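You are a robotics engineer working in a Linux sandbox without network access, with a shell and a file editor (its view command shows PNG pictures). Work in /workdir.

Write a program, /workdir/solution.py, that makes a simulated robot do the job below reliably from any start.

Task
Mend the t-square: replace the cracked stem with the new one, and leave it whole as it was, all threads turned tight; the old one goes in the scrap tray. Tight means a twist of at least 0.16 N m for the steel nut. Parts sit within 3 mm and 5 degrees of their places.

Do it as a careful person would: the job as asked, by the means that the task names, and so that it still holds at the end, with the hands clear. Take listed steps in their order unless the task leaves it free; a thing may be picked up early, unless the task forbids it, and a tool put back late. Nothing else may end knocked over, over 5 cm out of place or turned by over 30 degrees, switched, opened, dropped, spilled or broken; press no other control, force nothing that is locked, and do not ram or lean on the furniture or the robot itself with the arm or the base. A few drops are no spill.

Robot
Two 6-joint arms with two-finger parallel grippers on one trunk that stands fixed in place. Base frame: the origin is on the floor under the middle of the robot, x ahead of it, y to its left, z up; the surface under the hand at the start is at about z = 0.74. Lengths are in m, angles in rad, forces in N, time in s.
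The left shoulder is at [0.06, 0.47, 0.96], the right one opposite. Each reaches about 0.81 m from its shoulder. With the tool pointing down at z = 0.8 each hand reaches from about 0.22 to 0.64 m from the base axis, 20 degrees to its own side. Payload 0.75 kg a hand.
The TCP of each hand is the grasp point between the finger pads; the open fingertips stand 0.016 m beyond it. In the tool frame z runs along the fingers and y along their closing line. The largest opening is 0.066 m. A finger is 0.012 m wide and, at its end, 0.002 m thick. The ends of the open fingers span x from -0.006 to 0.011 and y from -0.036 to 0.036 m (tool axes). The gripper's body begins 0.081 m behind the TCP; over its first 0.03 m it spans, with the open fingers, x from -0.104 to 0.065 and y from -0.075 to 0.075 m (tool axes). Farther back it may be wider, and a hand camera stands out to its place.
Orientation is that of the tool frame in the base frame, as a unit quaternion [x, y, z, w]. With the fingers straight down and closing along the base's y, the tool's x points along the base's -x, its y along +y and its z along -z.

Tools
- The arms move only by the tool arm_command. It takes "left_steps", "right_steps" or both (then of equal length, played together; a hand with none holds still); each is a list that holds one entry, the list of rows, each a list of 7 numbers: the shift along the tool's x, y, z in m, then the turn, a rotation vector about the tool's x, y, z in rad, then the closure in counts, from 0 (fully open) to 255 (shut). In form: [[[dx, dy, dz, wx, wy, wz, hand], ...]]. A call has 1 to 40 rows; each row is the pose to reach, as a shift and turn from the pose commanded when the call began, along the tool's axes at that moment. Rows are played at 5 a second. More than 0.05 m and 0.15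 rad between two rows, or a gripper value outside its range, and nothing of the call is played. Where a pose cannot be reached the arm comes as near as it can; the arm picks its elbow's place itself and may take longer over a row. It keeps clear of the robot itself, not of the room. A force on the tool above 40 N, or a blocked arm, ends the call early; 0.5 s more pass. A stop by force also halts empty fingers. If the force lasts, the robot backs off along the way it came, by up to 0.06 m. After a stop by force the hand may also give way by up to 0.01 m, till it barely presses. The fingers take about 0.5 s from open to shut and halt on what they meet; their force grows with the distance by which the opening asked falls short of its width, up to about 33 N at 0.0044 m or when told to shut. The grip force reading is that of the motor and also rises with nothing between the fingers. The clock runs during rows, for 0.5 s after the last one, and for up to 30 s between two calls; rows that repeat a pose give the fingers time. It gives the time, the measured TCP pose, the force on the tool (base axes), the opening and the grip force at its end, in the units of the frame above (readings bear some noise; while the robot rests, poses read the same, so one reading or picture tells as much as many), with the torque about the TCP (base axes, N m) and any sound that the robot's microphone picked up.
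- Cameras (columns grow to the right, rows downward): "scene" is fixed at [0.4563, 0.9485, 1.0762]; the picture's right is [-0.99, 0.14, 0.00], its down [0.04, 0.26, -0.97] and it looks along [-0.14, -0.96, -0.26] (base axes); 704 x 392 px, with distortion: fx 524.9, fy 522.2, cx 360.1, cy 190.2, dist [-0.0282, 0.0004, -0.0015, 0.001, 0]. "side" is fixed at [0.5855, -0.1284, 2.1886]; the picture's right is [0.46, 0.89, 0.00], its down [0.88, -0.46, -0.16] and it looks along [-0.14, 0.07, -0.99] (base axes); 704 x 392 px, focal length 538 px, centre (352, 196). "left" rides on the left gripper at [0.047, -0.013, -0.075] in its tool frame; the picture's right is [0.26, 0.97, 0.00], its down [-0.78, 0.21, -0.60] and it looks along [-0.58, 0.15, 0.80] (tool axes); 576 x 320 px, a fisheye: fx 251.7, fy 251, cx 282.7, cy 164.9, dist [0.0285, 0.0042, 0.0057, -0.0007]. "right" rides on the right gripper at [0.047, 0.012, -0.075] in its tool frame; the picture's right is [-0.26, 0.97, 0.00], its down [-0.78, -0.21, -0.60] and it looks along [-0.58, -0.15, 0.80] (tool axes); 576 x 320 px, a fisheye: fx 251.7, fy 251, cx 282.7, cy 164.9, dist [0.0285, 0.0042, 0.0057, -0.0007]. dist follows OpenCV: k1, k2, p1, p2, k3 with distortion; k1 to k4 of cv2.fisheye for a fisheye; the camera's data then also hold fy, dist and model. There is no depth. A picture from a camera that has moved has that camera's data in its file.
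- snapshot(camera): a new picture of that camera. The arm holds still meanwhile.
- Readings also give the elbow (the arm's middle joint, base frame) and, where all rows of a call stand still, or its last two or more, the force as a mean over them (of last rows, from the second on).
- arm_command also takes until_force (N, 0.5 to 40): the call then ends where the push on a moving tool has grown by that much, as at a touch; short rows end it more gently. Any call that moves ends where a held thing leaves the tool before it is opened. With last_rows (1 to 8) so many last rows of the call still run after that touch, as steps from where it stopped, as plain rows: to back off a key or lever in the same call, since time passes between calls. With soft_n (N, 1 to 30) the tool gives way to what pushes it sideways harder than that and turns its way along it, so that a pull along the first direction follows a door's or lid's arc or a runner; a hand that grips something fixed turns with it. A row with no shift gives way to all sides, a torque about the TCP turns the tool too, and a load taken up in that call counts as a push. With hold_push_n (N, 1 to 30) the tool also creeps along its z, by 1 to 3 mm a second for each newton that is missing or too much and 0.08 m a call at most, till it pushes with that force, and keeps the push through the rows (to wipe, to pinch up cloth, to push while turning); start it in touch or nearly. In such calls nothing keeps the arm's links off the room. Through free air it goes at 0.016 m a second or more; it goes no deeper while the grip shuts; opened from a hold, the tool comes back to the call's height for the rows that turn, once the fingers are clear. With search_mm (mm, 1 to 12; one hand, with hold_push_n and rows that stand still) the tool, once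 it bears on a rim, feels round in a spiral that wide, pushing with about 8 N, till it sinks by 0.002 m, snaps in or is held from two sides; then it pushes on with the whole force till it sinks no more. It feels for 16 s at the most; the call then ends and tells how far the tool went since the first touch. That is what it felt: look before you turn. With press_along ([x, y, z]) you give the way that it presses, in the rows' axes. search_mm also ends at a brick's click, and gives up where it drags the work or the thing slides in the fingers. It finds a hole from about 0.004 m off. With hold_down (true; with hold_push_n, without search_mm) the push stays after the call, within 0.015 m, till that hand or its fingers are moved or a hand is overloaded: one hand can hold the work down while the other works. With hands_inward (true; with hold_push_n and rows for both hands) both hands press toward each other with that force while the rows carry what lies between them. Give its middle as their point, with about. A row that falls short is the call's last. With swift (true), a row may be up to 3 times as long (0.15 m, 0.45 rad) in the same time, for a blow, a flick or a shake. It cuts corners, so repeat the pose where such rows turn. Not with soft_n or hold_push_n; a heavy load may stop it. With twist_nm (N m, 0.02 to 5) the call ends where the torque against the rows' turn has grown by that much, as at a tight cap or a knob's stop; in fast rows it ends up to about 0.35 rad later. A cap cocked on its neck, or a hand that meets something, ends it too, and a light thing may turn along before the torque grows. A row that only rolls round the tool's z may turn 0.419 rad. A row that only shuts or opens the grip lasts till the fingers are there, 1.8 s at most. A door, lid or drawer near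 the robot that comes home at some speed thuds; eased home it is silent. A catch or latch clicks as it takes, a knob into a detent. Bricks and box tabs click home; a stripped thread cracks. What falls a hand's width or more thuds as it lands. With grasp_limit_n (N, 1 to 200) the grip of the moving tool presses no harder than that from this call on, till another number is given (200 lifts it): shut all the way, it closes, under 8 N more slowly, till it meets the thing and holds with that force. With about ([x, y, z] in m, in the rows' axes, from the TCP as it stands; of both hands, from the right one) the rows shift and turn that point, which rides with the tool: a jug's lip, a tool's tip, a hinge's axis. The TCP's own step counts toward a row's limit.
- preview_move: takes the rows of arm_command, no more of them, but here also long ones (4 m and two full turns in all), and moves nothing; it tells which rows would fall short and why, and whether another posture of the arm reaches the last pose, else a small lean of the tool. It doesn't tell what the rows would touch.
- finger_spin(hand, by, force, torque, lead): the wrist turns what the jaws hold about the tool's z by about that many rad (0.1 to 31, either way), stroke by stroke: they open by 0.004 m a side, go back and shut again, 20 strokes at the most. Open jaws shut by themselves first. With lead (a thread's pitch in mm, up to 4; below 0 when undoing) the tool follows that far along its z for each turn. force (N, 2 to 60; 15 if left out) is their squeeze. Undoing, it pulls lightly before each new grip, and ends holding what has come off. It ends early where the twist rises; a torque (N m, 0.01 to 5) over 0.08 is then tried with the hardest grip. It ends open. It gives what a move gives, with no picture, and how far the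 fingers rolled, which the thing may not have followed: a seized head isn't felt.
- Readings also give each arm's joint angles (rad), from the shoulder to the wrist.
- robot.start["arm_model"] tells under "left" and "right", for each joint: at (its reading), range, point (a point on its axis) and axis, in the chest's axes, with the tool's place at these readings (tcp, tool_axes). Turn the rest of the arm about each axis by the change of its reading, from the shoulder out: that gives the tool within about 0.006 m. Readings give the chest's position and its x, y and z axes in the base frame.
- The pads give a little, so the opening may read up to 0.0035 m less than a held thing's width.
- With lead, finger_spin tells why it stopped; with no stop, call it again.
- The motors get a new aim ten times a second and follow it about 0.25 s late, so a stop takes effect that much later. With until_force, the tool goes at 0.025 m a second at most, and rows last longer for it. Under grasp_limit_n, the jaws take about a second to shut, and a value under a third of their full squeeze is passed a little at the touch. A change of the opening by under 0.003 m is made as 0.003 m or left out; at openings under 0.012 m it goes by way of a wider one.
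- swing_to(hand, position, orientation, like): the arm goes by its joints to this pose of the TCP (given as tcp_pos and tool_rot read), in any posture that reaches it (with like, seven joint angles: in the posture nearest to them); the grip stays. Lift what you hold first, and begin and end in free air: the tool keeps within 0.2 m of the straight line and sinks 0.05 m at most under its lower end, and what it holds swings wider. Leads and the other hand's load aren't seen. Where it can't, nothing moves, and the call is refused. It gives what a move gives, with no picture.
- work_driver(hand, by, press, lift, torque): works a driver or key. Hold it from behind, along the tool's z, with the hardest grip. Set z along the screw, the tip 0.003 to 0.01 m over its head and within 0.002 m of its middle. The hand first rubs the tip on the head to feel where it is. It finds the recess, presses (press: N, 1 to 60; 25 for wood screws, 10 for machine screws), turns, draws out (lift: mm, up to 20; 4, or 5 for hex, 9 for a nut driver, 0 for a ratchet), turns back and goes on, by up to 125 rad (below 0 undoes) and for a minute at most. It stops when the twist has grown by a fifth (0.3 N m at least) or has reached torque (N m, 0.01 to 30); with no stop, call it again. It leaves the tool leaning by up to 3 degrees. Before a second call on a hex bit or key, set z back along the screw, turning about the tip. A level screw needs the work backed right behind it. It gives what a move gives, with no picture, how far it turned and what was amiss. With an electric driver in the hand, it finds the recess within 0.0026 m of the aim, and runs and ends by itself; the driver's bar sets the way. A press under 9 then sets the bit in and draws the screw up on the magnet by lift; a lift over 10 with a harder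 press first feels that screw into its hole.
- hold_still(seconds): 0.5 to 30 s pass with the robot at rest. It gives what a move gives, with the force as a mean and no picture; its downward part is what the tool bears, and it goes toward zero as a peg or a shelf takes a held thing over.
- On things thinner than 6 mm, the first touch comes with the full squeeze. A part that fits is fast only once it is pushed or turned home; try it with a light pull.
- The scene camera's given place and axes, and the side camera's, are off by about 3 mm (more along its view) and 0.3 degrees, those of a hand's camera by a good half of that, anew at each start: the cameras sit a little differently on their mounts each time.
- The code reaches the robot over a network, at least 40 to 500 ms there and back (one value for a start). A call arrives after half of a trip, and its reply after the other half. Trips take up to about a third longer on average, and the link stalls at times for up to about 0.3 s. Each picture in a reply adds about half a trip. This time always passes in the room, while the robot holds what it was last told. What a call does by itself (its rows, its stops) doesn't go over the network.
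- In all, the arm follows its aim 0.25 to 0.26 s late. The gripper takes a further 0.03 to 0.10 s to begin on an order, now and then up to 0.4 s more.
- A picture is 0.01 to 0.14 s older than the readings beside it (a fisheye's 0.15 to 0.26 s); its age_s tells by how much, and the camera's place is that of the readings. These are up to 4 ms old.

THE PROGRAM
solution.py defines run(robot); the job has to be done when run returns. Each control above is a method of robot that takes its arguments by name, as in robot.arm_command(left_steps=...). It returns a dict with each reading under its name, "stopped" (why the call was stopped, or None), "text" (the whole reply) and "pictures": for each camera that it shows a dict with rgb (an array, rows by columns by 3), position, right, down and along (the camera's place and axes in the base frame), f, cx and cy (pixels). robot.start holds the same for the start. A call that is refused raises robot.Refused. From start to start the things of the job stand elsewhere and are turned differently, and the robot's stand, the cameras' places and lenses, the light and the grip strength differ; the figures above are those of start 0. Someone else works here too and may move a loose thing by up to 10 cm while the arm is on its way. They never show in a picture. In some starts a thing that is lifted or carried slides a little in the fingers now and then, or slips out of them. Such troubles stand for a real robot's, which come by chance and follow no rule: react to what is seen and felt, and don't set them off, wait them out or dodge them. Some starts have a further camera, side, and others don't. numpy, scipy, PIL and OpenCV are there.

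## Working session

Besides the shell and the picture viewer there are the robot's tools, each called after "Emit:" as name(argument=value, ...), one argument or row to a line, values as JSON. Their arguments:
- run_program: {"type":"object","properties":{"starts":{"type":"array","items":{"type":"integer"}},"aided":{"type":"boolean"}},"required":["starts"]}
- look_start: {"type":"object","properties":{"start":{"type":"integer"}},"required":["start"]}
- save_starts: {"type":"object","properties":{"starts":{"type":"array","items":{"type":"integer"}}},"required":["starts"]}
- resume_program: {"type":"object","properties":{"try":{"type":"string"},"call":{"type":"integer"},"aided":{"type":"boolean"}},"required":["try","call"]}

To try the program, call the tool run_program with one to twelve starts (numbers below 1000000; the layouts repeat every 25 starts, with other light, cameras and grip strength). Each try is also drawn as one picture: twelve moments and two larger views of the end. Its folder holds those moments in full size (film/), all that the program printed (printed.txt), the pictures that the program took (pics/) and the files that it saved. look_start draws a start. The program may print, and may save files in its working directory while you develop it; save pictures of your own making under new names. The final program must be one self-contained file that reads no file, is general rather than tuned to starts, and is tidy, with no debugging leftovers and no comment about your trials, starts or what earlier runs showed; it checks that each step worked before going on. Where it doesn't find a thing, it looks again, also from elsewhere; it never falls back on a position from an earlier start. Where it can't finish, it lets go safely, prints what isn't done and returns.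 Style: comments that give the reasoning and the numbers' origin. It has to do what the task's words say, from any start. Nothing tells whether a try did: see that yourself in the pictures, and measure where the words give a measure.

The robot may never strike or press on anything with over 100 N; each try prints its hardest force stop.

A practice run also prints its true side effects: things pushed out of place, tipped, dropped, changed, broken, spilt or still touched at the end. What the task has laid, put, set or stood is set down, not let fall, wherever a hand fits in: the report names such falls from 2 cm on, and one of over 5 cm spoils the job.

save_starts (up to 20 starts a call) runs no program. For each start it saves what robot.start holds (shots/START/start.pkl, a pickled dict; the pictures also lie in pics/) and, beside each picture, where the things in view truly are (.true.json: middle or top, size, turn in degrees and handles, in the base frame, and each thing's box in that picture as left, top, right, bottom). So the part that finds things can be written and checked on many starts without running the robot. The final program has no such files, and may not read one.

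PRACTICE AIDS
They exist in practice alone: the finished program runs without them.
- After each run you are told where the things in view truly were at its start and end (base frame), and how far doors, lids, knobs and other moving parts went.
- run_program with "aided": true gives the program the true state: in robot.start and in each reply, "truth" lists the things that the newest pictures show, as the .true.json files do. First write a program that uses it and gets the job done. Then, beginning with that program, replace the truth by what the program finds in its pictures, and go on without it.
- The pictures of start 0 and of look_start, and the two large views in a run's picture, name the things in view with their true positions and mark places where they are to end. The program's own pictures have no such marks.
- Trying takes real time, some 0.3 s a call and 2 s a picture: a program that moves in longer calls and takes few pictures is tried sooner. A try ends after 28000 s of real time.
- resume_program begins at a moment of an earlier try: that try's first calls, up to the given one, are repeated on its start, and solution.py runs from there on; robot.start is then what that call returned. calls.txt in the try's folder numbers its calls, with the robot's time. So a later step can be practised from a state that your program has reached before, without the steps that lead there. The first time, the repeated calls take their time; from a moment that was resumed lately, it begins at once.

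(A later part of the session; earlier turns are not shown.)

```bash
cd /workdir && cat parts/40_arm.py
```

```text
# ---------------------------------------------------------------- the arms

class Setback(Exception):
    """A step did not go as it should; the text says how. It is looked at anew and tried again."""


MOVING = [0, 1, 3, 4, 5, 6]  # the third of the seven joints read is fixed
BIG, WRIST = slice(0, 3), slice(3, 6)
MIDDLING = np.array([0.0, 0.5, 1.4, 0.0, 1.25, 0.0])  # a posture at half reach, hand down
OPENING = 0.066


def downward(yaw):
    """Fingers straight down, the side away from the camera (the tool's -x) facing `yaw`."""
    return turn(UP * yaw) @ np.diag([-1.0, 1.0, -1.0])


def heading(T):
    return np.arctan2(-T[1, 0], -T[0, 0])


def raised(T, height):
    return pose(UP * height) @ T


class Chain:
    """The arm's kinematics, from the axes that the robot gives at the start."""

    def __init__(self, model, chest):
        self.zero = np.array(model["at"])[MOVING]
        self.low, self.high = np.array(model["range"])[MOVING].T
        self.points = np.array(model["point"])[MOVING] + chest
        self.axes = unit(np.array(model["axis"])[MOVING])
        self.tool = pose(np.array(model["tcp"]) + chest,
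                         Rotation.from_matrix(np.array(model["tool_axes"]).T).as_matrix())
        self.shoulder = self.points[1]
        self.roll_sense = float(np.sign(self.axes[5] @ self.tool[:3, 2]))

    def forward(self, q, jacobian=False):
        T, lines = np.eye(4), []
        for point, axis, R in zip(self.points, self.axes, turn(self.axes * (q - self.zero)[:, None])):
            lines.append((apply(T, point), T[:3, :3] @ axis))
            T = T @ pose(point - R @ point, R)
        T = T @ self.tool
        if not jacobian:
            return T
        points, axes = np.array(lines).transpose(1, 0, 2)
        return T, np.c_[np.cross(axes, T[:3, 3] - points), axes].T

    def solve(self, target, q):
        """Joint angles for a pose, near q; None if the arm does not get there."""
        q = np.array(q, float)
        for _ in range(40):
            T, J = self.forward(q, True)
            miss = gap(T, target)
            if np.abs(miss).max() < 1e-6:
                return q
            step = np.linalg.solve(J.T @ J + 1e-7 * np.eye(6), J.T @ miss)
            q += step * min(1, 0.4 / np.abs(step).max())
            q[2] = max(q[2], self.low[2] + 0.02)  # the elbow stays up
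        return None

    def allows(self, q, margin=0.04):
        return q is not None and (q > self.low + margin).all() and (q < self.high - margin).all()


def gap(a, b):
    """Shift and turn, in base axes, from pose a to pose b."""
    return np.r_[b[:3, 3] - a[:3, 3], turn_of(b[:3, :3] @ a[:3, :3].T)]


def shifted(T, step):
    step = np.r_[step, np.zeros(6)][:6]
    return pose(T[:3, 3] + step[:3], turn(step[3:]) @ T[:3, :3])


class Arm:
    """One arm, commanded in true poses of its TCP.

    Three things stand between a command and the fingertips. Friction lets the big joints trail
    their command by up to `play`, so every row is pushed on by that much in the way the joint
    has to go. The light wrist joints scatter by about 3 mrad around a steady lag, so only their
    mean lag (`sag`) is made up for. And each joint reads off by an `offset` of up to some
    degrees, which is kept up to date from the hand camera's pictures.
    """

    SCATTER = 3e-3

    def __init__(self, robot, side):
        self.robot, self.side = robot, side
        self.chain = Chain(robot.start["arm_model"][side], np.array(robot.start["chest position"]))
        self.offset = np.zeros(6)
        self.play = np.array([3.0, 10.0, 7.0, 0, 0, 0]) * 1e-3  # until it is measured
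        self.sag, self.slack, self.doubt = np.zeros(6), np.zeros(6), 1.0
        self.closure = 0.0
        self.take(robot.start)
        self.command = self.q.copy()
        self.mount = self.mount_covariance = None  # the tool's pose in its camera's axes

    def take(self, reply):
        """Notes a reply's readings. The TCP reads finer than the joints, so it refines them."""
        self.reply, side = reply, self.side
        q = np.array(reply[side + "_joint angles"])[MOVING]
        T, J = self.chain.forward(q, True)
        self.read = pose(reply[side + "_tcp_pos"], T[:3, :3])
        J = J[:3]
        self.q = q + J.T @ np.linalg.solve(J @ J.T + 0.02 * np.eye(3), self.read[:3, 3] - T[:3, 3])
        self.rest = self.read[:3, 3] - self.chain.forward(self.q)[:3, 3]
        self.opening = reply[side + "_gripper_width"]

    def bearing(self, T):
        out = T[:2, 3] - self.chain.shoulder[:2]
        return np.arctan2(out[1], out[0])

    def true_pose(self, q):
        """Where the TCP truly is at these readings, and the Jacobian there."""
        T, J = self.chain.forward(q + self.offset, True)
        return shifted(T, self.rest), J

    @property
    def tool(self):
        return self.true_pose(self.q)[0]

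    @property
    def aim(self):
        """The joints' angles without the wrist's scatter."""
        return np.r_[self.q[BIG], (self.command - self.sag)[WRIST]]

    def joints_at(self, T):
        """Joint angles for a true pose, the wrist within half a turn; None if out of reach."""
        chain, q = self.chain, MIDDLING.copy()
        q[0] = chain.zero[0] + wrap(self.bearing(T) - self.bearing(chain.tool)) * chain.axes[0, 2]
        q[5] = yaw_of(inverse(chain.forward(q)) @ T) * chain.roll_sense
        q = chain.solve(shifted(T, -self.rest), q)
        if q is not None:
            q -= self.offset
            q[5] = wrap(q[5])
        return q if chain.allows(q) else None

    def reaches(self, T, spare=0.0):
        """Whether the TCP gets to T, and by `spare` farther out."""
        out = turn(UP * self.bearing(T))[:, 0]
        return all(self.joints_at(shifted(T, out * way)) is not None for way in {spare, 0.0})

    def line(self, q, goal, speed):
        """Joint angles, one for each row, along a straight line from q to the joints `goal`."""
        a, b = self.chain.forward(q), self.chain.forward(goal)
        # The wrist cannot pass its stop, so the turn about the vertical follows the joints.
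        axes = self.chain.axes
        spin = (goal[0] - q[0]) * np.sign(axes[0, 2]) + (goal[5] - q[5]) * np.sign(axes[5, 2])
        spin += wrap(yaw_of(b @ inverse(a)) - spin)
        rest = turn_of(turn(-UP * spin) @ b[:3, :3] @ a[:3, :3].T)
        count = int(np.ceil(max(np.linalg.norm(b[:3, 3] - a[:3, 3]) / (0.2 * speed),
                                (abs(spin) + np.linalg.norm(rest)) / 0.11, 1)))
        path = []
        for share in np.arange(1, count + 1) / count:
            T = pose(a[:3, 3] + share * (b[:3, 3] - a[:3, 3]),
                     turn(UP * spin * share) @ turn(rest * share) @ a[:3, :3])
            q = self.chain.solve(T, q)
            if not self.chain.allows(q, 0.0):
                raise Setback(f"the {self.side} arm cannot follow a way that it needs")
            path.append(q)
        return path

    def play_rows(self, rows, **options):
        """False if a stop that was asked for ended the rows; any other stop is a setback."""
        self.take(self.robot.arm_command(**{self.side + "_steps": [rows]}, **options))
        self.closure, stopped = rows[-1][6], self.reply["stopped"]
        if not stopped and "out of reach" not in self.reply["text"]:
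            return True
        # The robot has changed the command by itself; the lag has to be learnt anew.
        self.command, self.slack, self.doubt = self.q + self.sag, np.zeros(6), 1.0
        if not options:
            raise Setback(f"the {self.side} arm did not get there ({stopped or 'out of reach'})")
        return False

    def send(self, commands):
        """Plays joint commands as rows."""
        while commands:
            origin = inverse(self.chain.forward(self.command))
            steps = [step_of(origin @ self.chain.forward(c)) for c in commands[:40]]
            # Rows turn from the call's first pose, so a call ends before half a turn is reached.
            count = min([k for k, step in enumerate(steps) if np.linalg.norm(step[3:]) > 2.8] + [len(steps)])
            self.play_rows([[*map(float, step), self.closure] for step in steps[:count]])
            self.command, commands = commands[count - 1].copy(), commands[count:]

    def follow(self, path, free=True):
        """Moves the joints along a path, each pushed through its play; `free` if nothing is touched."""
        commands, last, slack = [], self.aim, self.slack.copy()
        before, offset = last.copy(), self.command - last - slack
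        for q in path:
            moving = np.abs(q - last) > 4e-4
            slack = np.where(moving, np.sign(q - last) * self.play, slack)
            last = np.where(moving, q, last)
            commands.append(last + slack + offset)
        self.send(commands + commands[-1:])
        lag = self.command - self.q - offset
        self.slack[BIG] = lag[BIG]
        if free:
            # A joint that has moved trails by its whole play, which shows anew where its sag is.
            went = np.abs(self.q - before) > 3e-3
            self.slack[BIG] = np.where(went, slack, np.clip(lag, -self.play, self.play))[BIG]
            self.doubt += 1e-3**2 + (4e-3 * np.abs(last - before).max()) ** 2
            gain = self.doubt / (self.doubt + self.SCATTER**2)
            self.sag[WRIST] += gain * lag[WRIST]
            self.doubt *= 1 - gain

    def go(self, *poses, speed=0.15, free=True):
        """Straight lines through true poses."""
        path, q = [], self.aim
        for T in poses:
            goal = self.joints_at(T)
            if goal is None:
                raise Setback(f"the {self.side} arm cannot reach {np.round(T[:3, 3], 3)}")
            path += self.line(q, goal, speed)
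            q = goal
        self.follow(path, free)

    def miss(self, T, point):
        """How far the aim is from putting a point of the tool where T has it, and the Jacobian."""
        aimed, J = self.true_pose(self.aim)
        J[:3] += np.cross(J[3:].T, aimed[:3, :3] @ point).T
        return gap(aimed @ pose(point), T @ pose(point)), J

    def settle(self, T, height=1.5 * MM, lean=0.8 * DEG, point=(0, 0, 0)):
        """Brings a point of the tool where T has it: to within `height`, and exactly across."""
        for tries in range(8, -1, -1):
            miss, J = self.miss(T, point)
            # The big joints stick and jump by millimetres, so the wrist does what it can.
            fine = np.r_[0, 0, 0, np.linalg.solve(J[[0, 1, 5], WRIST], miss[[0, 1, 5]])]
            rest = miss - J @ fine
            near = abs(rest[2]) < height and np.linalg.norm(rest[3:5]) < lean
            if near and (np.abs(fine).max() < 2e-3 or tries < 3) or not tries:
                return
            self.follow([self.aim + (fine if near else np.linalg.solve(J, miss))])

    def feel_down(self, T, point, depth, stir=0.0):
        """Lowers a point of the tool through where T has it, and `depth` farther.

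        Only the shoulder lowers, so the point runs on a known arc however that joint sticks,
        and the wrist is set for the arc to pass through the place. With `stir`, the wrist then
        circles that wide around it.
        """
        miss, J = self.miss(T, point)
        joints, axes = [1, 3, 4, 5], [0, 1, 2, 5]
        solve = np.zeros((6, 4))
        solve[joints] = np.linalg.inv(J[np.ix_(axes, joints)])
        start, contact = self.aim, self.aim + solve @ miss[axes]
        last = max(contact[1] - depth / J[2, 1], start[1] + 1e-3)
        path = []
        for k, shoulder in enumerate(np.linspace(start[1], last, 24 if stir else 8)):
            radius, phase = stir * min(1, (k + 1) / 14), k * np.pi / 3.5
            path.append(contact + solve @ [radius * np.cos(phase), radius * np.sin(phase), 0,
                                           radius / 0.1 * np.sin(0.4 * phase)])
            path[-1][1] = shoulder
        path.append(np.r_[contact[0], last, contact[2:]])
        self.follow(path, free=False)

    def measure_play(self):
        """Rocks the big joints to and fro; half of what each loses on turning round is its play."""
        swing = np.array([0.02, 0.045, -0.035, 0, 0, 0])
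        centre, lags = self.command.copy(), []
        for way in (1, -1, 1):
            for share in (0.75, 1.0):
                self.send([centre + way * share * swing] * 2)
            lags.append(self.command - self.q)
        self.sag, self.doubt = (lags[0] + lags[2] + 2 * lags[1]) / 4, self.SCATTER**2 / 3
        # Too much would overshoot back and forth; too little only takes one more correction.
        self.play[BIG] = np.clip(0.85 * np.abs(lags[0] + lags[2] - 2 * lags[1]) / 4, 1e-3, 0.02)[BIG]
        self.slack = np.sign(swing) * self.play

    def roll(self, angle, rate=0.4, **options):
        """Turns the last joint alone: by `angle` about the tool's z, `rate` rad a row."""
        count = max(1, int(np.ceil(abs(angle) / rate)))
        rows = [[0, 0, 0, 0, 0, float(angle * k / count), self.closure] for k in range(1, count + 1)]
        if not self.play_rows(rows, **options):
            return False
        self.command[5] += angle * self.chain.roll_sense
        self.doubt += (4e-3 * abs(wrap(angle))) ** 2
        return True

    def wind(self, to):
        """Rolls the tool to an angle, counted about its z from the middle of the wrist's range."""
        if abs(to - self.rolled) > 0.05:
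            self.roll(to - self.rolled)

    @property
    def rolled(self):
        return self.q[5] * self.chain.roll_sense

    def jaws(self, opening):
        """Opens or shuts the fingers to a width, the arm standing still."""
        self.play_rows([[0, 0, 0, 0, 0, 0, float(np.clip(255 * (1 - opening / OPENING), 0, 255))]] * 2)
```

```bash
cd /workdir && cat parts/30_fit.py parts/35_find.py parts/50_world.py
```

```text
# ---------------------------------------------------------------- fitting shapes to pictures

class Edges:
    """Edge points in camera axes, with their pixels, normals and the colour step to expect."""

    def __init__(self, view, points, tangents, contrast=None, any_hue=False):
        self.view, self.points, self.tangents = view, points, tangents
        self.contrast, self.any_hue = contrast, any_hue
        self.pixels = view.project(points)
        self.along = unit(view.project(points + 1e-5 * tangents) - self.pixels)
        self.normal = np.c_[-self.along[:, 1], self.along[:, 0]]

    def only(self, keep):
        contrast = None if self.contrast is None else self.contrast[keep]
        return Edges(self.view, self.points[keep], self.tangents[keep], contrast, self.any_hue)

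    def jacobian(self):
        """Pixels that each point moves along its normal for a small step in camera axes."""
        moved = [self.view.project(self.points + 1e-6 * e) - self.pixels for e in np.eye(3)]
        shift = np.stack([(m * self.normal).sum(1) for m in moved], 1) / 1e-6
        return np.c_[shift, np.cross(self.points, shift)]

    def profiles(self, image, offsets):
        """The picture across each edge, averaged over 3 pixels along it against the grain."""
        grid = self.pixels[:, None] + offsets[None, :, None] * self.normal[:, None]
        return sum(self.view.sample(image, grid + k * self.along[:, None]) for k in (-1, 0, 1)) / 3

    def answer(self, before, after):
        """How well steps in log colour (point x offset x channel) agree with the expected one, 0 to 1.

        Shadows change brightness but not hue, so hue counts three times as much. Where no
        step is given, any will do that stands out of the grain.
        """
        def stretched(c):
            grey = c.mean(-1, keepdims=True)
            return grey + (c - grey) * (0 if self.any_hue else 3)
        want, got = stretched(self.contrast)[:, None], stretched(after - before)
        size = np.linalg.norm(want, axis=-1)
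        along = (want * got).sum(-1) / (size + 1e-9)
        stray = np.sqrt(np.maximum((got**2).sum(-1) - along**2, 0))
        grain = 0.02 + 4 * np.exp(-(before + after).mean(-1) / 2)  # about 4 grey levels
        strength = np.where(size > 0, along - 0.6 * stray, np.linalg.norm(after - before, axis=-1) - grain)
        return np.tanh(np.maximum(strength, 0) / (0.15 + 0.25 * size))

    def table(self, reach):
        """Agreement at whole-pixel offsets from -reach to reach along each normal."""
        values = self.profiles(self.view.log, np.arange(-reach - 1, reach + 2.0))
        return self.answer(values[:, :-2], values[:, 2:])

    def locate(self, reach):
        """Offset and agreement of the best edge near each point, to a fraction of a pixel."""
        offsets = np.arange(-reach - 1, reach + 1.01, 0.5)
        values = self.profiles(self.view.rgb, offsets) + 6
        step = values[:, 4:] - values[:, :-4]
        agreement = self.answer(np.log(values[:, :-4]), np.log(values[:, 4:]))
        # The logarithm would pull the edge to its dark side, so the peak is taken on grey levels.
        step = step / values.mean(1, keepdims=True)
        slope = np.where(self.contrast.any(1)[:, None], (step * unit(self.contrast)[:, None]).sum(-1),
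                         np.linalg.norm(step, axis=-1))
        peak = np.zeros(slope.shape, bool)
        peak[:, 1:-1] = (slope[:, 1:-1] >= slope[:, :-2]) & (slope[:, 1:-1] > slope[:, 2:])
        offsets = offsets[2:-2]
        merit = peak * agreement * np.exp(-0.5 * (offsets / reach) ** 2)
        rows, k = np.arange(len(slope)), np.clip(merit.argmax(1), 1, len(offsets) - 2)
        a, b, c = slope[rows, k - 1], slope[rows, k], slope[rows, k + 1]
        fraction = np.clip((a - c) / (2 * (a - 2 * b + c) - 1e-9), -0.5, 0.5)
        return offsets[k] + 0.5 * fraction, (peak * agreement)[rows, k]


def visible_edges(view, shape, T, others=(), hidden=None):
    """The rim points of a shape that the camera sees and that part two different colours."""
    edges = Edges(view, apply(T, shape.points), shape.tangents @ T[:3, :3].T)
    keep = view.inside(edges.pixels) & (edges.points[:, 2] > 0.01)
    if hidden is not None:
        keep &= view.sample(hidden, edges.pixels[None])[0] == 0
    edges, owner = edges.only(keep), shape.owner[keep]
    distance = np.linalg.norm(edges.points, axis=1)
    colours, own, covered = [], False, False
    for offset in (-1.2, 1.2, -0.15, 0.15):
        rays = view.rays(edges.pixels + offset * edges.normal)
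        depth, colour, which = shape.hit(T, rays)
        colour[np.isinf(depth)] = LOG_COLOUR["mat"]
        for other, place in others:
            other_depth, other_colour, _ = other.hit(place, rays)
            nearer = other_depth < depth
            depth[nearer], colour[nearer], which[nearer] = other_depth[nearer], other_colour[nearer], -1
        colours.append(colour)
        if abs(offset) < 1:
            own, covered = own | (which == owner), covered | (which != owner) & (depth < distance - MM)
    edges.contrast = colours[1] - colours[0]
    close = colours[3] - colours[2]
    # The fold between two faces of one material may be lit either way, so it is left out.
    keep = own & ~covered & close.any(1) & (np.abs(np.abs(close) + SIDE_SHADE).max(1) > 0.001)
    # Glossy parts mirror the room and holes show what lies below: either may be the lighter side.
    shiny = np.array([prism.material in ("steel", "strip", "hole") for prism in shape.prisms])[owner]
    edges.contrast[shiny] = 0
    keep &= shiny | (np.linalg.norm(close, axis=1) > 0.1) & ((unit(close) * unit(edges.contrast)).sum(1) > 0.8)
    keep &= np.abs((unit(edges.points) * edges.tangents).sum(1)) < 0.97
    return edges.only(keep)


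class Fit:
    """A pose in camera axes, its covariance, and the share of the expected edges that were found."""

    def __init__(self, T, expected=0, covariance=None, support=0.0, count=0):
        self.T, self.expected, self.covariance = T, expected, covariance
        self.support, self.count = support, count


def search(edges, covariance, rng):
    """The step within the prior that brings most points onto edges: a shrinking random search."""
    J = edges.jacobian()
    root = np.linalg.cholesky(covariance + 1e-14 * np.eye(6))
    motion = J @ root
    reach = int(np.clip(3 * np.percentile(np.linalg.norm(motion, axis=1), 80), 4, 70))
    table = edges.table(reach)
    rows = np.arange(len(J))
    samples = np.vstack([np.zeros(6), 1.2 * rng.standard_normal((6000, 6))])
    blur = reach / 9
    while True:
        width = 2 * int(blur) + 1
        wide = cv2.blur(maximum_filter1d(table, width, axis=1), (width, 1))
        wide = np.pad(wide - 0.8 * wide.mean(1, keepdims=True), ((0, 0), (1, 1)))
        index = np.clip(np.rint(samples @ motion.T).astype(int) + reach + 1, 0, 2 * reach + 2)
        score = wide[rows, index].mean(1) - 0.002 * (samples**2).sum(1)
        best = samples[np.argsort(-score)[:40]]
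        if blur < 0.6:
            return root @ best[0]
        # Scatter anew around the best, by as much as moves the points about one blur width.
        local = np.linalg.inv(motion.T @ motion / len(J) / (0.6 * blur) ** 2 + 4 * np.eye(6))
        scatter = rng.standard_normal((2000, 6)) @ np.linalg.cholesky(local).T
        samples = np.vstack([best, np.repeat(best, 50, 0) + scatter])
        blur *= 0.7


def fit(edges_at, T, covariance, least=12):
    """Fits a pose to a picture. `edges_at(T)` gives the edges to expect at a pose."""
    rng = np.random.default_rng(0)
    guess, prior = T, np.linalg.inv(covariance + 1e-14 * np.eye(6))
    edges = edges_at(T)
    expected = len(edges.points)
    if expected < least:
        return Fit(T, expected)
    stride = 1 + expected // 400
    T = nudge(search(edges.only(slice(None, None, stride)), covariance, rng)) @ T
    for reach in (4, 3, 2, 2):
        edges = edges_at(T)
        if len(edges.points) < least:
            return Fit(T, expected)
        offset, agreement = edges.locate(reach)
        J, step, error = edges.jacobian(), np.zeros(6), step_of(T @ inverse(guess))
        for _ in range(5):
            miss = offset - J @ step
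            # Neighbouring points err together, so each counts as good to a whole pixel only.
            weight = agreement**2 / (1 + (miss / (0.3 * reach)) ** 2) ** 2
            information = J.T @ (weight[:, None] * J)
            step = np.linalg.solve(information + prior, J.T @ (weight * offset) - prior @ error)
        T = nudge(step) @ T
    found = (agreement > 0.3) & (np.abs(offset - J @ step) < 1.0)
    # In the hand's shadow an edge may drown in the grain; there a miss counts only a third.
    lit = edges.profiles(edges.view.rgb, np.array([-2.0, 2.0])).mean(2).max(1) > 25
    support = found.sum() / np.where(found | lit, 1, 1 / 3).sum()
    result = Fit(T, expected, np.linalg.inv(information + prior), support, int(found.sum()))
    result.edges, result.found, result.miss = edges, found, offset - J @ step  # DEV
    return result


def finger_points(points, side, opening):
    return (np.array(points, float) * MM + [0, opening / 2, 0]) * [1, side, 1]


def finger_edges(view, tool, opening):
    """The fingers' outline: dark inside, lighter outside, whatever lies behind it."""
    points, tangents, within = [], [], []
    for side in (1, -1):
        for a, b, inner, count in FINGER_LINES:
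            a, b, inner = finger_points([a, b, inner], side, opening)
            points += list(np.linspace(a, b, count))
            tangents += [unit(b - a)] * count
            within += [inner] * count
    edges = Edges(view, apply(tool, points), np.array(tangents) @ tool[:3, :3].T, any_hue=True)
    outward = np.sign(((edges.pixels - view.project(apply(tool, within))) * edges.normal).sum(1))
    edges.contrast = outward[:, None] * np.ones(3)
    return edges.only(view.inside(edges.pixels, 8))


def finger_mask(view, tool, opening):
    mask = np.zeros((view.height, view.width), np.uint8)
    for side in (1, -1):
        for hull in FINGER_HULLS:
            corners = apply(tool, finger_points(hull, side, opening))
            # Straight edges bend in a fisheye, so points between the corners are added.
            cloud = np.vstack([(1 - t) * corners[:, None] + t * corners for t in (0, 0.25, 0.5)])
            outline = cv2.convexHull(view.project(cloud.reshape(-1, 3)).astype(np.int32))
            cv2.fillConvexPoly(mask, outline, 1)
    return cv2.dilate(mask, np.ones((9, 9), np.uint8)).astype(np.float32)


class Group(Shape):
    """Several shapes that lie together, each at its own pose."""

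    def __init__(self, members):
        self.prisms, self.planes, points, tangents, owner = [], [], [], [], []
        for shape, T in members:
            owner.append(shape.owner + len(self.prisms))
            self.prisms += shape.prisms
            for normal, offset in shape.planes:
                normal = normal @ T[:3, :3].T
                self.planes.append((normal, offset + normal @ T[:3, 3]))
            points.append(apply(T, shape.points))
            tangents.append(shape.tangents @ T[:3, :3].T)
        self.points, self.tangents = np.vstack(points), np.vstack(tangents)
        self.owner = np.concatenate(owner)


# ---------------------------------------------------------------- searching a picture for a shape

def hues(log):
    """Red against green, and green against blue."""
    return np.stack([log[..., 0] - log[..., 1], log[..., 1] - log[..., 2]], -1)


def kinds(hue, mat):
    """How much a hue looks like mat, grey, wood or the tray's red, going by the mat's own hue."""
    known = hues(np.array([LOG_COLOUR[name] for name in ("mat", "plate", "maple", "tray")]))
    known[3] = (known[2] + known[3]) / 2  # glare and shade leave the red much paler
    distance = (((hue - mat)[..., None, :] - (known - known[0])) ** 2).sum(-1)
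    weight = np.exp(-(distance - distance.min(-1, keepdims=True)) / (2 * 0.11**2))
    return weight / weight.sum(-1, keepdims=True)


def colours_at(view, pixels, clear):
    """The kinds of colour at some pixels, fading out in the dark. Most `clear` ones show the mat."""
    flat = view.sample(cv2.GaussianBlur(view.log, (0, 0), 1.2), pixels)
    hue, grey = hues(flat), flat.mean(-1)
    lit = clear & (grey >= np.median(grey[clear]))
    greenest = lit & (hue[..., 0] <= np.percentile(hue[lit, 0], 40))
    return kinds(hue, np.median(hue[greenest], 0)) * np.clip(np.exp(grey) / 40, 0, 1)[..., None]


def colour_plan(shape, cell):
    """Places on and around a shape, seen from above, and each kind of colour's worth there."""
    low, high = shape.points[:, :2].min(0) - 0.02, shape.points[:, :2].max(0) + 0.02
    grid = np.stack(np.meshgrid(*[np.arange(a, b, cell / 2) for a, b in zip(low, high)]), -1)
    places = grid.reshape(-1, 2)
    depth, colour, _ = shape.hit(pose(-100 * UP), unit(np.c_[places, np.full(len(places), -100)]))
    on = np.isfinite(depth)
    width = 2 * int(0.018 / (cell / 2)) + 1
    near = cv2.dilate(on.reshape(grid.shape[:2]).astype(np.uint8), np.ones((width, width), np.uint8))
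    around = (near.ravel() > 0) & ~on
    kind = kinds(hues(colour), hues(LOG_COLOUR["mat"])).argmax(1)
    own = np.bincount(kind[on], minlength=4) > 0.2 * on.sum()
    # Each of the shape's main colours has an equal say, and so has the absence of them around it.
    worth = np.zeros((len(places), 4))
    worth[around] = np.where(own, -1, 1) / around.sum()
    for k in range(4):
        cells = on & (kind == k)
        worth[cells] = np.where(np.arange(4) == k, 1, -1) / max(cells.sum(), 0.2 * on.sum())
    return places, worth / np.abs(worth[:, 0]).sum()


def doubled(x, y):
    """A direction with its angle doubled, so that an edge looks the same from either side."""
    return np.stack([x * x - y * y, 2 * x * y], -1)


def likely_poses(view, camera, shape, height, by_colour, count):
    """Level poses at which a shape's plan best matches the picture, laid flat at a height.

    Big things go by their colours, which a lean of the camera by some degrees leaves in place.
    Nuts and strip have none of their own, so they go by the direction of their edges.
    """
    eye = inverse(camera)[:3, 3]
    cell = 6 * MM if by_colour else 1.5 * MM
    line = np.arange(-1, 1, cell / (1.5 * (eye[2] - height))) * 1.5 * (eye[2] - height)
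    grid = np.stack(np.broadcast_arrays(eye[0] + line, eye[1] + line[:, None], height), -1)
    pixels = view.project(apply(camera, grid))
    clear = view.inside(pixels) & (view.sample(view.blocked, pixels) == 0)
    if not clear.any():
        return []
    if by_colour:
        features = colours_at(view, pixels, clear)
        places, worth = colour_plan(shape, cell)
    else:
        flat = view.sample(view.log, pixels)
        features = doubled(*np.gradient(flat, axis=(1, 0))).sum(2)
        features /= np.linalg.norm(features, axis=-1, keepdims=True) + 0.1**2
        top = shape.points[:, 2] > shape.points[:, 2].max() - MM
        places = shape.points[top, :2]
    features = cv2.GaussianBlur((features * clear[..., None]).astype(np.float32), (0, 0), 0.8)
    middle = (places.min(0) + places.max(0)) / 2
    half = int(np.linalg.norm(places - middle, axis=1).max() / cell) + 2
    features = np.pad(features, ((half, half), (half, half), (0, 0)))
    yaws = np.zeros(1) if shape is NUT else np.arange(-180, 180, 4) * DEG
    scores = []
    for yaw in yaws:
        R = turn(UP * yaw)[:2, :2]
        if not by_colour:
            along = shape.tangents[top, :2] @ R.T
            worth = doubled(along[:, 1], -along[:, 0]) / top.sum()
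        column, row = (np.rint((places - middle) @ R.T / cell).astype(int) + half).T
        stencil = np.zeros((2 * half + 1, 2 * half + 1, worth.shape[1]), np.float32)
        np.add.at(stencil, (row, column), worth)
        scores.append(cv2.matchTemplate(features, stencil, cv2.TM_CCORR))
    scores, poses = np.array(scores), []
    for _ in range(count):
        k, row, column = np.unravel_index(scores.argmax(), scores.shape)
        poses.append(flat_pose(*grid[row, column], yaws[k]) @ pose(np.r_[-middle, 0]))
        similar = np.abs(wrap(yaws - yaws[k])) < 20 * DEG
        scores[similar, max(row - 7, 0):row + 8, max(column - 7, 0):column + 8] = -np.inf
    return poses


# ---------------------------------------------------------------- what is where

MAT = 0.74


class Thing:
    """Something that stands on the mat; its x, y and yaw are part of the map."""

    def __init__(self, name, shape, index):
        self.name, self.shape, self.span = name, shape, slice(index, index + 3)
        self.known = False


class Map:
    """A Kalman filter over both arms' joint offsets and the things' places.

    A picture shows only how a thing lies to the camera. But things lie level at known heights,
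    which gives the hand's true lean and height, and the arm's travel between pictures sorts
    out the rest.
    """

    def __init__(self, arms):
        self.arms = arms
        self.spans = {arm: slice(6 * k, 6 * k + 6) for k, arm in enumerate(arms)}
        self.state = np.zeros(6 * len(arms))
        self.covariance = np.zeros((len(self.state),) * 2)
        self.last = {arm: arm.read for arm in arms}
        for arm in arms:
            self.doubt(arm, 5 * MM, 3.5 * DEG, MIDDLING)  # "some millimetres and mostly 2 to 6 degrees"

    def add(self, name, shape):
        thing = Thing(name, shape, len(self.state))
        self.state = np.r_[self.state, 0, 0, 0]
        self.covariance = np.pad(self.covariance, (0, 3))
        return thing

    def pose(self, thing):
        x, y, yaw = self.state[thing.span]
        return flat_pose(x, y, MAT, yaw)

    def move(self, thing, T):
        self.state[thing.span] = T[0, 3], T[1, 3], yaw_of(T)

    def loosen(self, thing, shift, angle):
        self.covariance[thing.span, thing.span] += np.diag([shift, shift, angle]) ** 2

    def doubt(self, arm, shift, angle, q):
        """Lets the arm's offsets be off by as much more as moves its tool that far in posture q."""
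        J = arm.true_pose(q)[1]
        back = np.linalg.solve(J.T @ J + 1e-3 * np.eye(6), J.T)
        self.covariance[self.spans[arm], self.spans[arm]] += back @ spread(shift, angle) @ back.T

    def drift(self, arm):
        """Sag and backlash change with posture: by about 2 % of the way, and with the wrist's turn."""
        moved = gap(self.last[arm], arm.read)
        way, turned = np.linalg.norm(moved[:3]), np.linalg.norm(moved[3:])
        self.last[arm] = arm.read
        self.doubt(arm, min(0.25 * MM + 0.02 * way + 0.6 * MM * turned, 4 * MM),
                   min(0.1 * DEG + 3 * DEG * way + 0.2 * DEG * turned, 1.0 * DEG), arm.q)

    def expect(self, arm, thing):
        """The thing's pose in camera axes, how the state moves it, and its covariance."""
        (tool, J), T = arm.true_pose(arm.q), self.pose(thing)
        camera = arm.mount @ inverse(tool)
        H = np.zeros((6, len(self.state)))
        H[:, self.spans[arm]] = -carry_over(camera @ pose(tool[:3, 3])) @ J
        H[:, thing.span] = carry_over(camera @ pose(T[:3, 3]))[:, [0, 1, 5]]
        return camera @ T, H, H @ self.covariance @ H.T

    def sighted(self, arm, thing, T):
        """Sets a thing's place anew, known to 8 mm and 3 degrees along the camera's line of sight."""
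        self.move(thing, T)
        self.covariance[thing.span, :] = self.covariance[:, thing.span] = 0
        self.loosen(thing, 0.3, 1.0)
        seen, H, _ = self.expect(arm, thing)
        own = inverse(seen @ pose(thing.shape.points.mean(0)))
        x, y, z = own[:3, 3]
        H = np.array([[1, 0, -x / z, 0, 0, 0], [0, 1, -y / z, 0, 0, 0], [0, 0, 0, 0, 0, 1]]) @ carry_over(own) @ H
        shared = H @ self.covariance
        self.covariance -= shared.T @ np.linalg.solve(shared @ H.T + np.diag([8 * MM, 8 * MM, 3 * DEG]) ** 2, shared)

    def correct(self, arm, thing, found):
        expected, H, prior = self.expect(arm, thing)
        gain = self.covariance @ H.T @ np.linalg.inv(prior)
        self.state = self.state + gain @ step_of(found.T @ inverse(expected))
        self.covariance = self.covariance - gain @ (prior - found.covariance) @ gain.T
        self.covariance = (self.covariance + self.covariance.T) / 2
        for each in self.arms:
            each.offset = self.state[self.spans[each]].copy()
```

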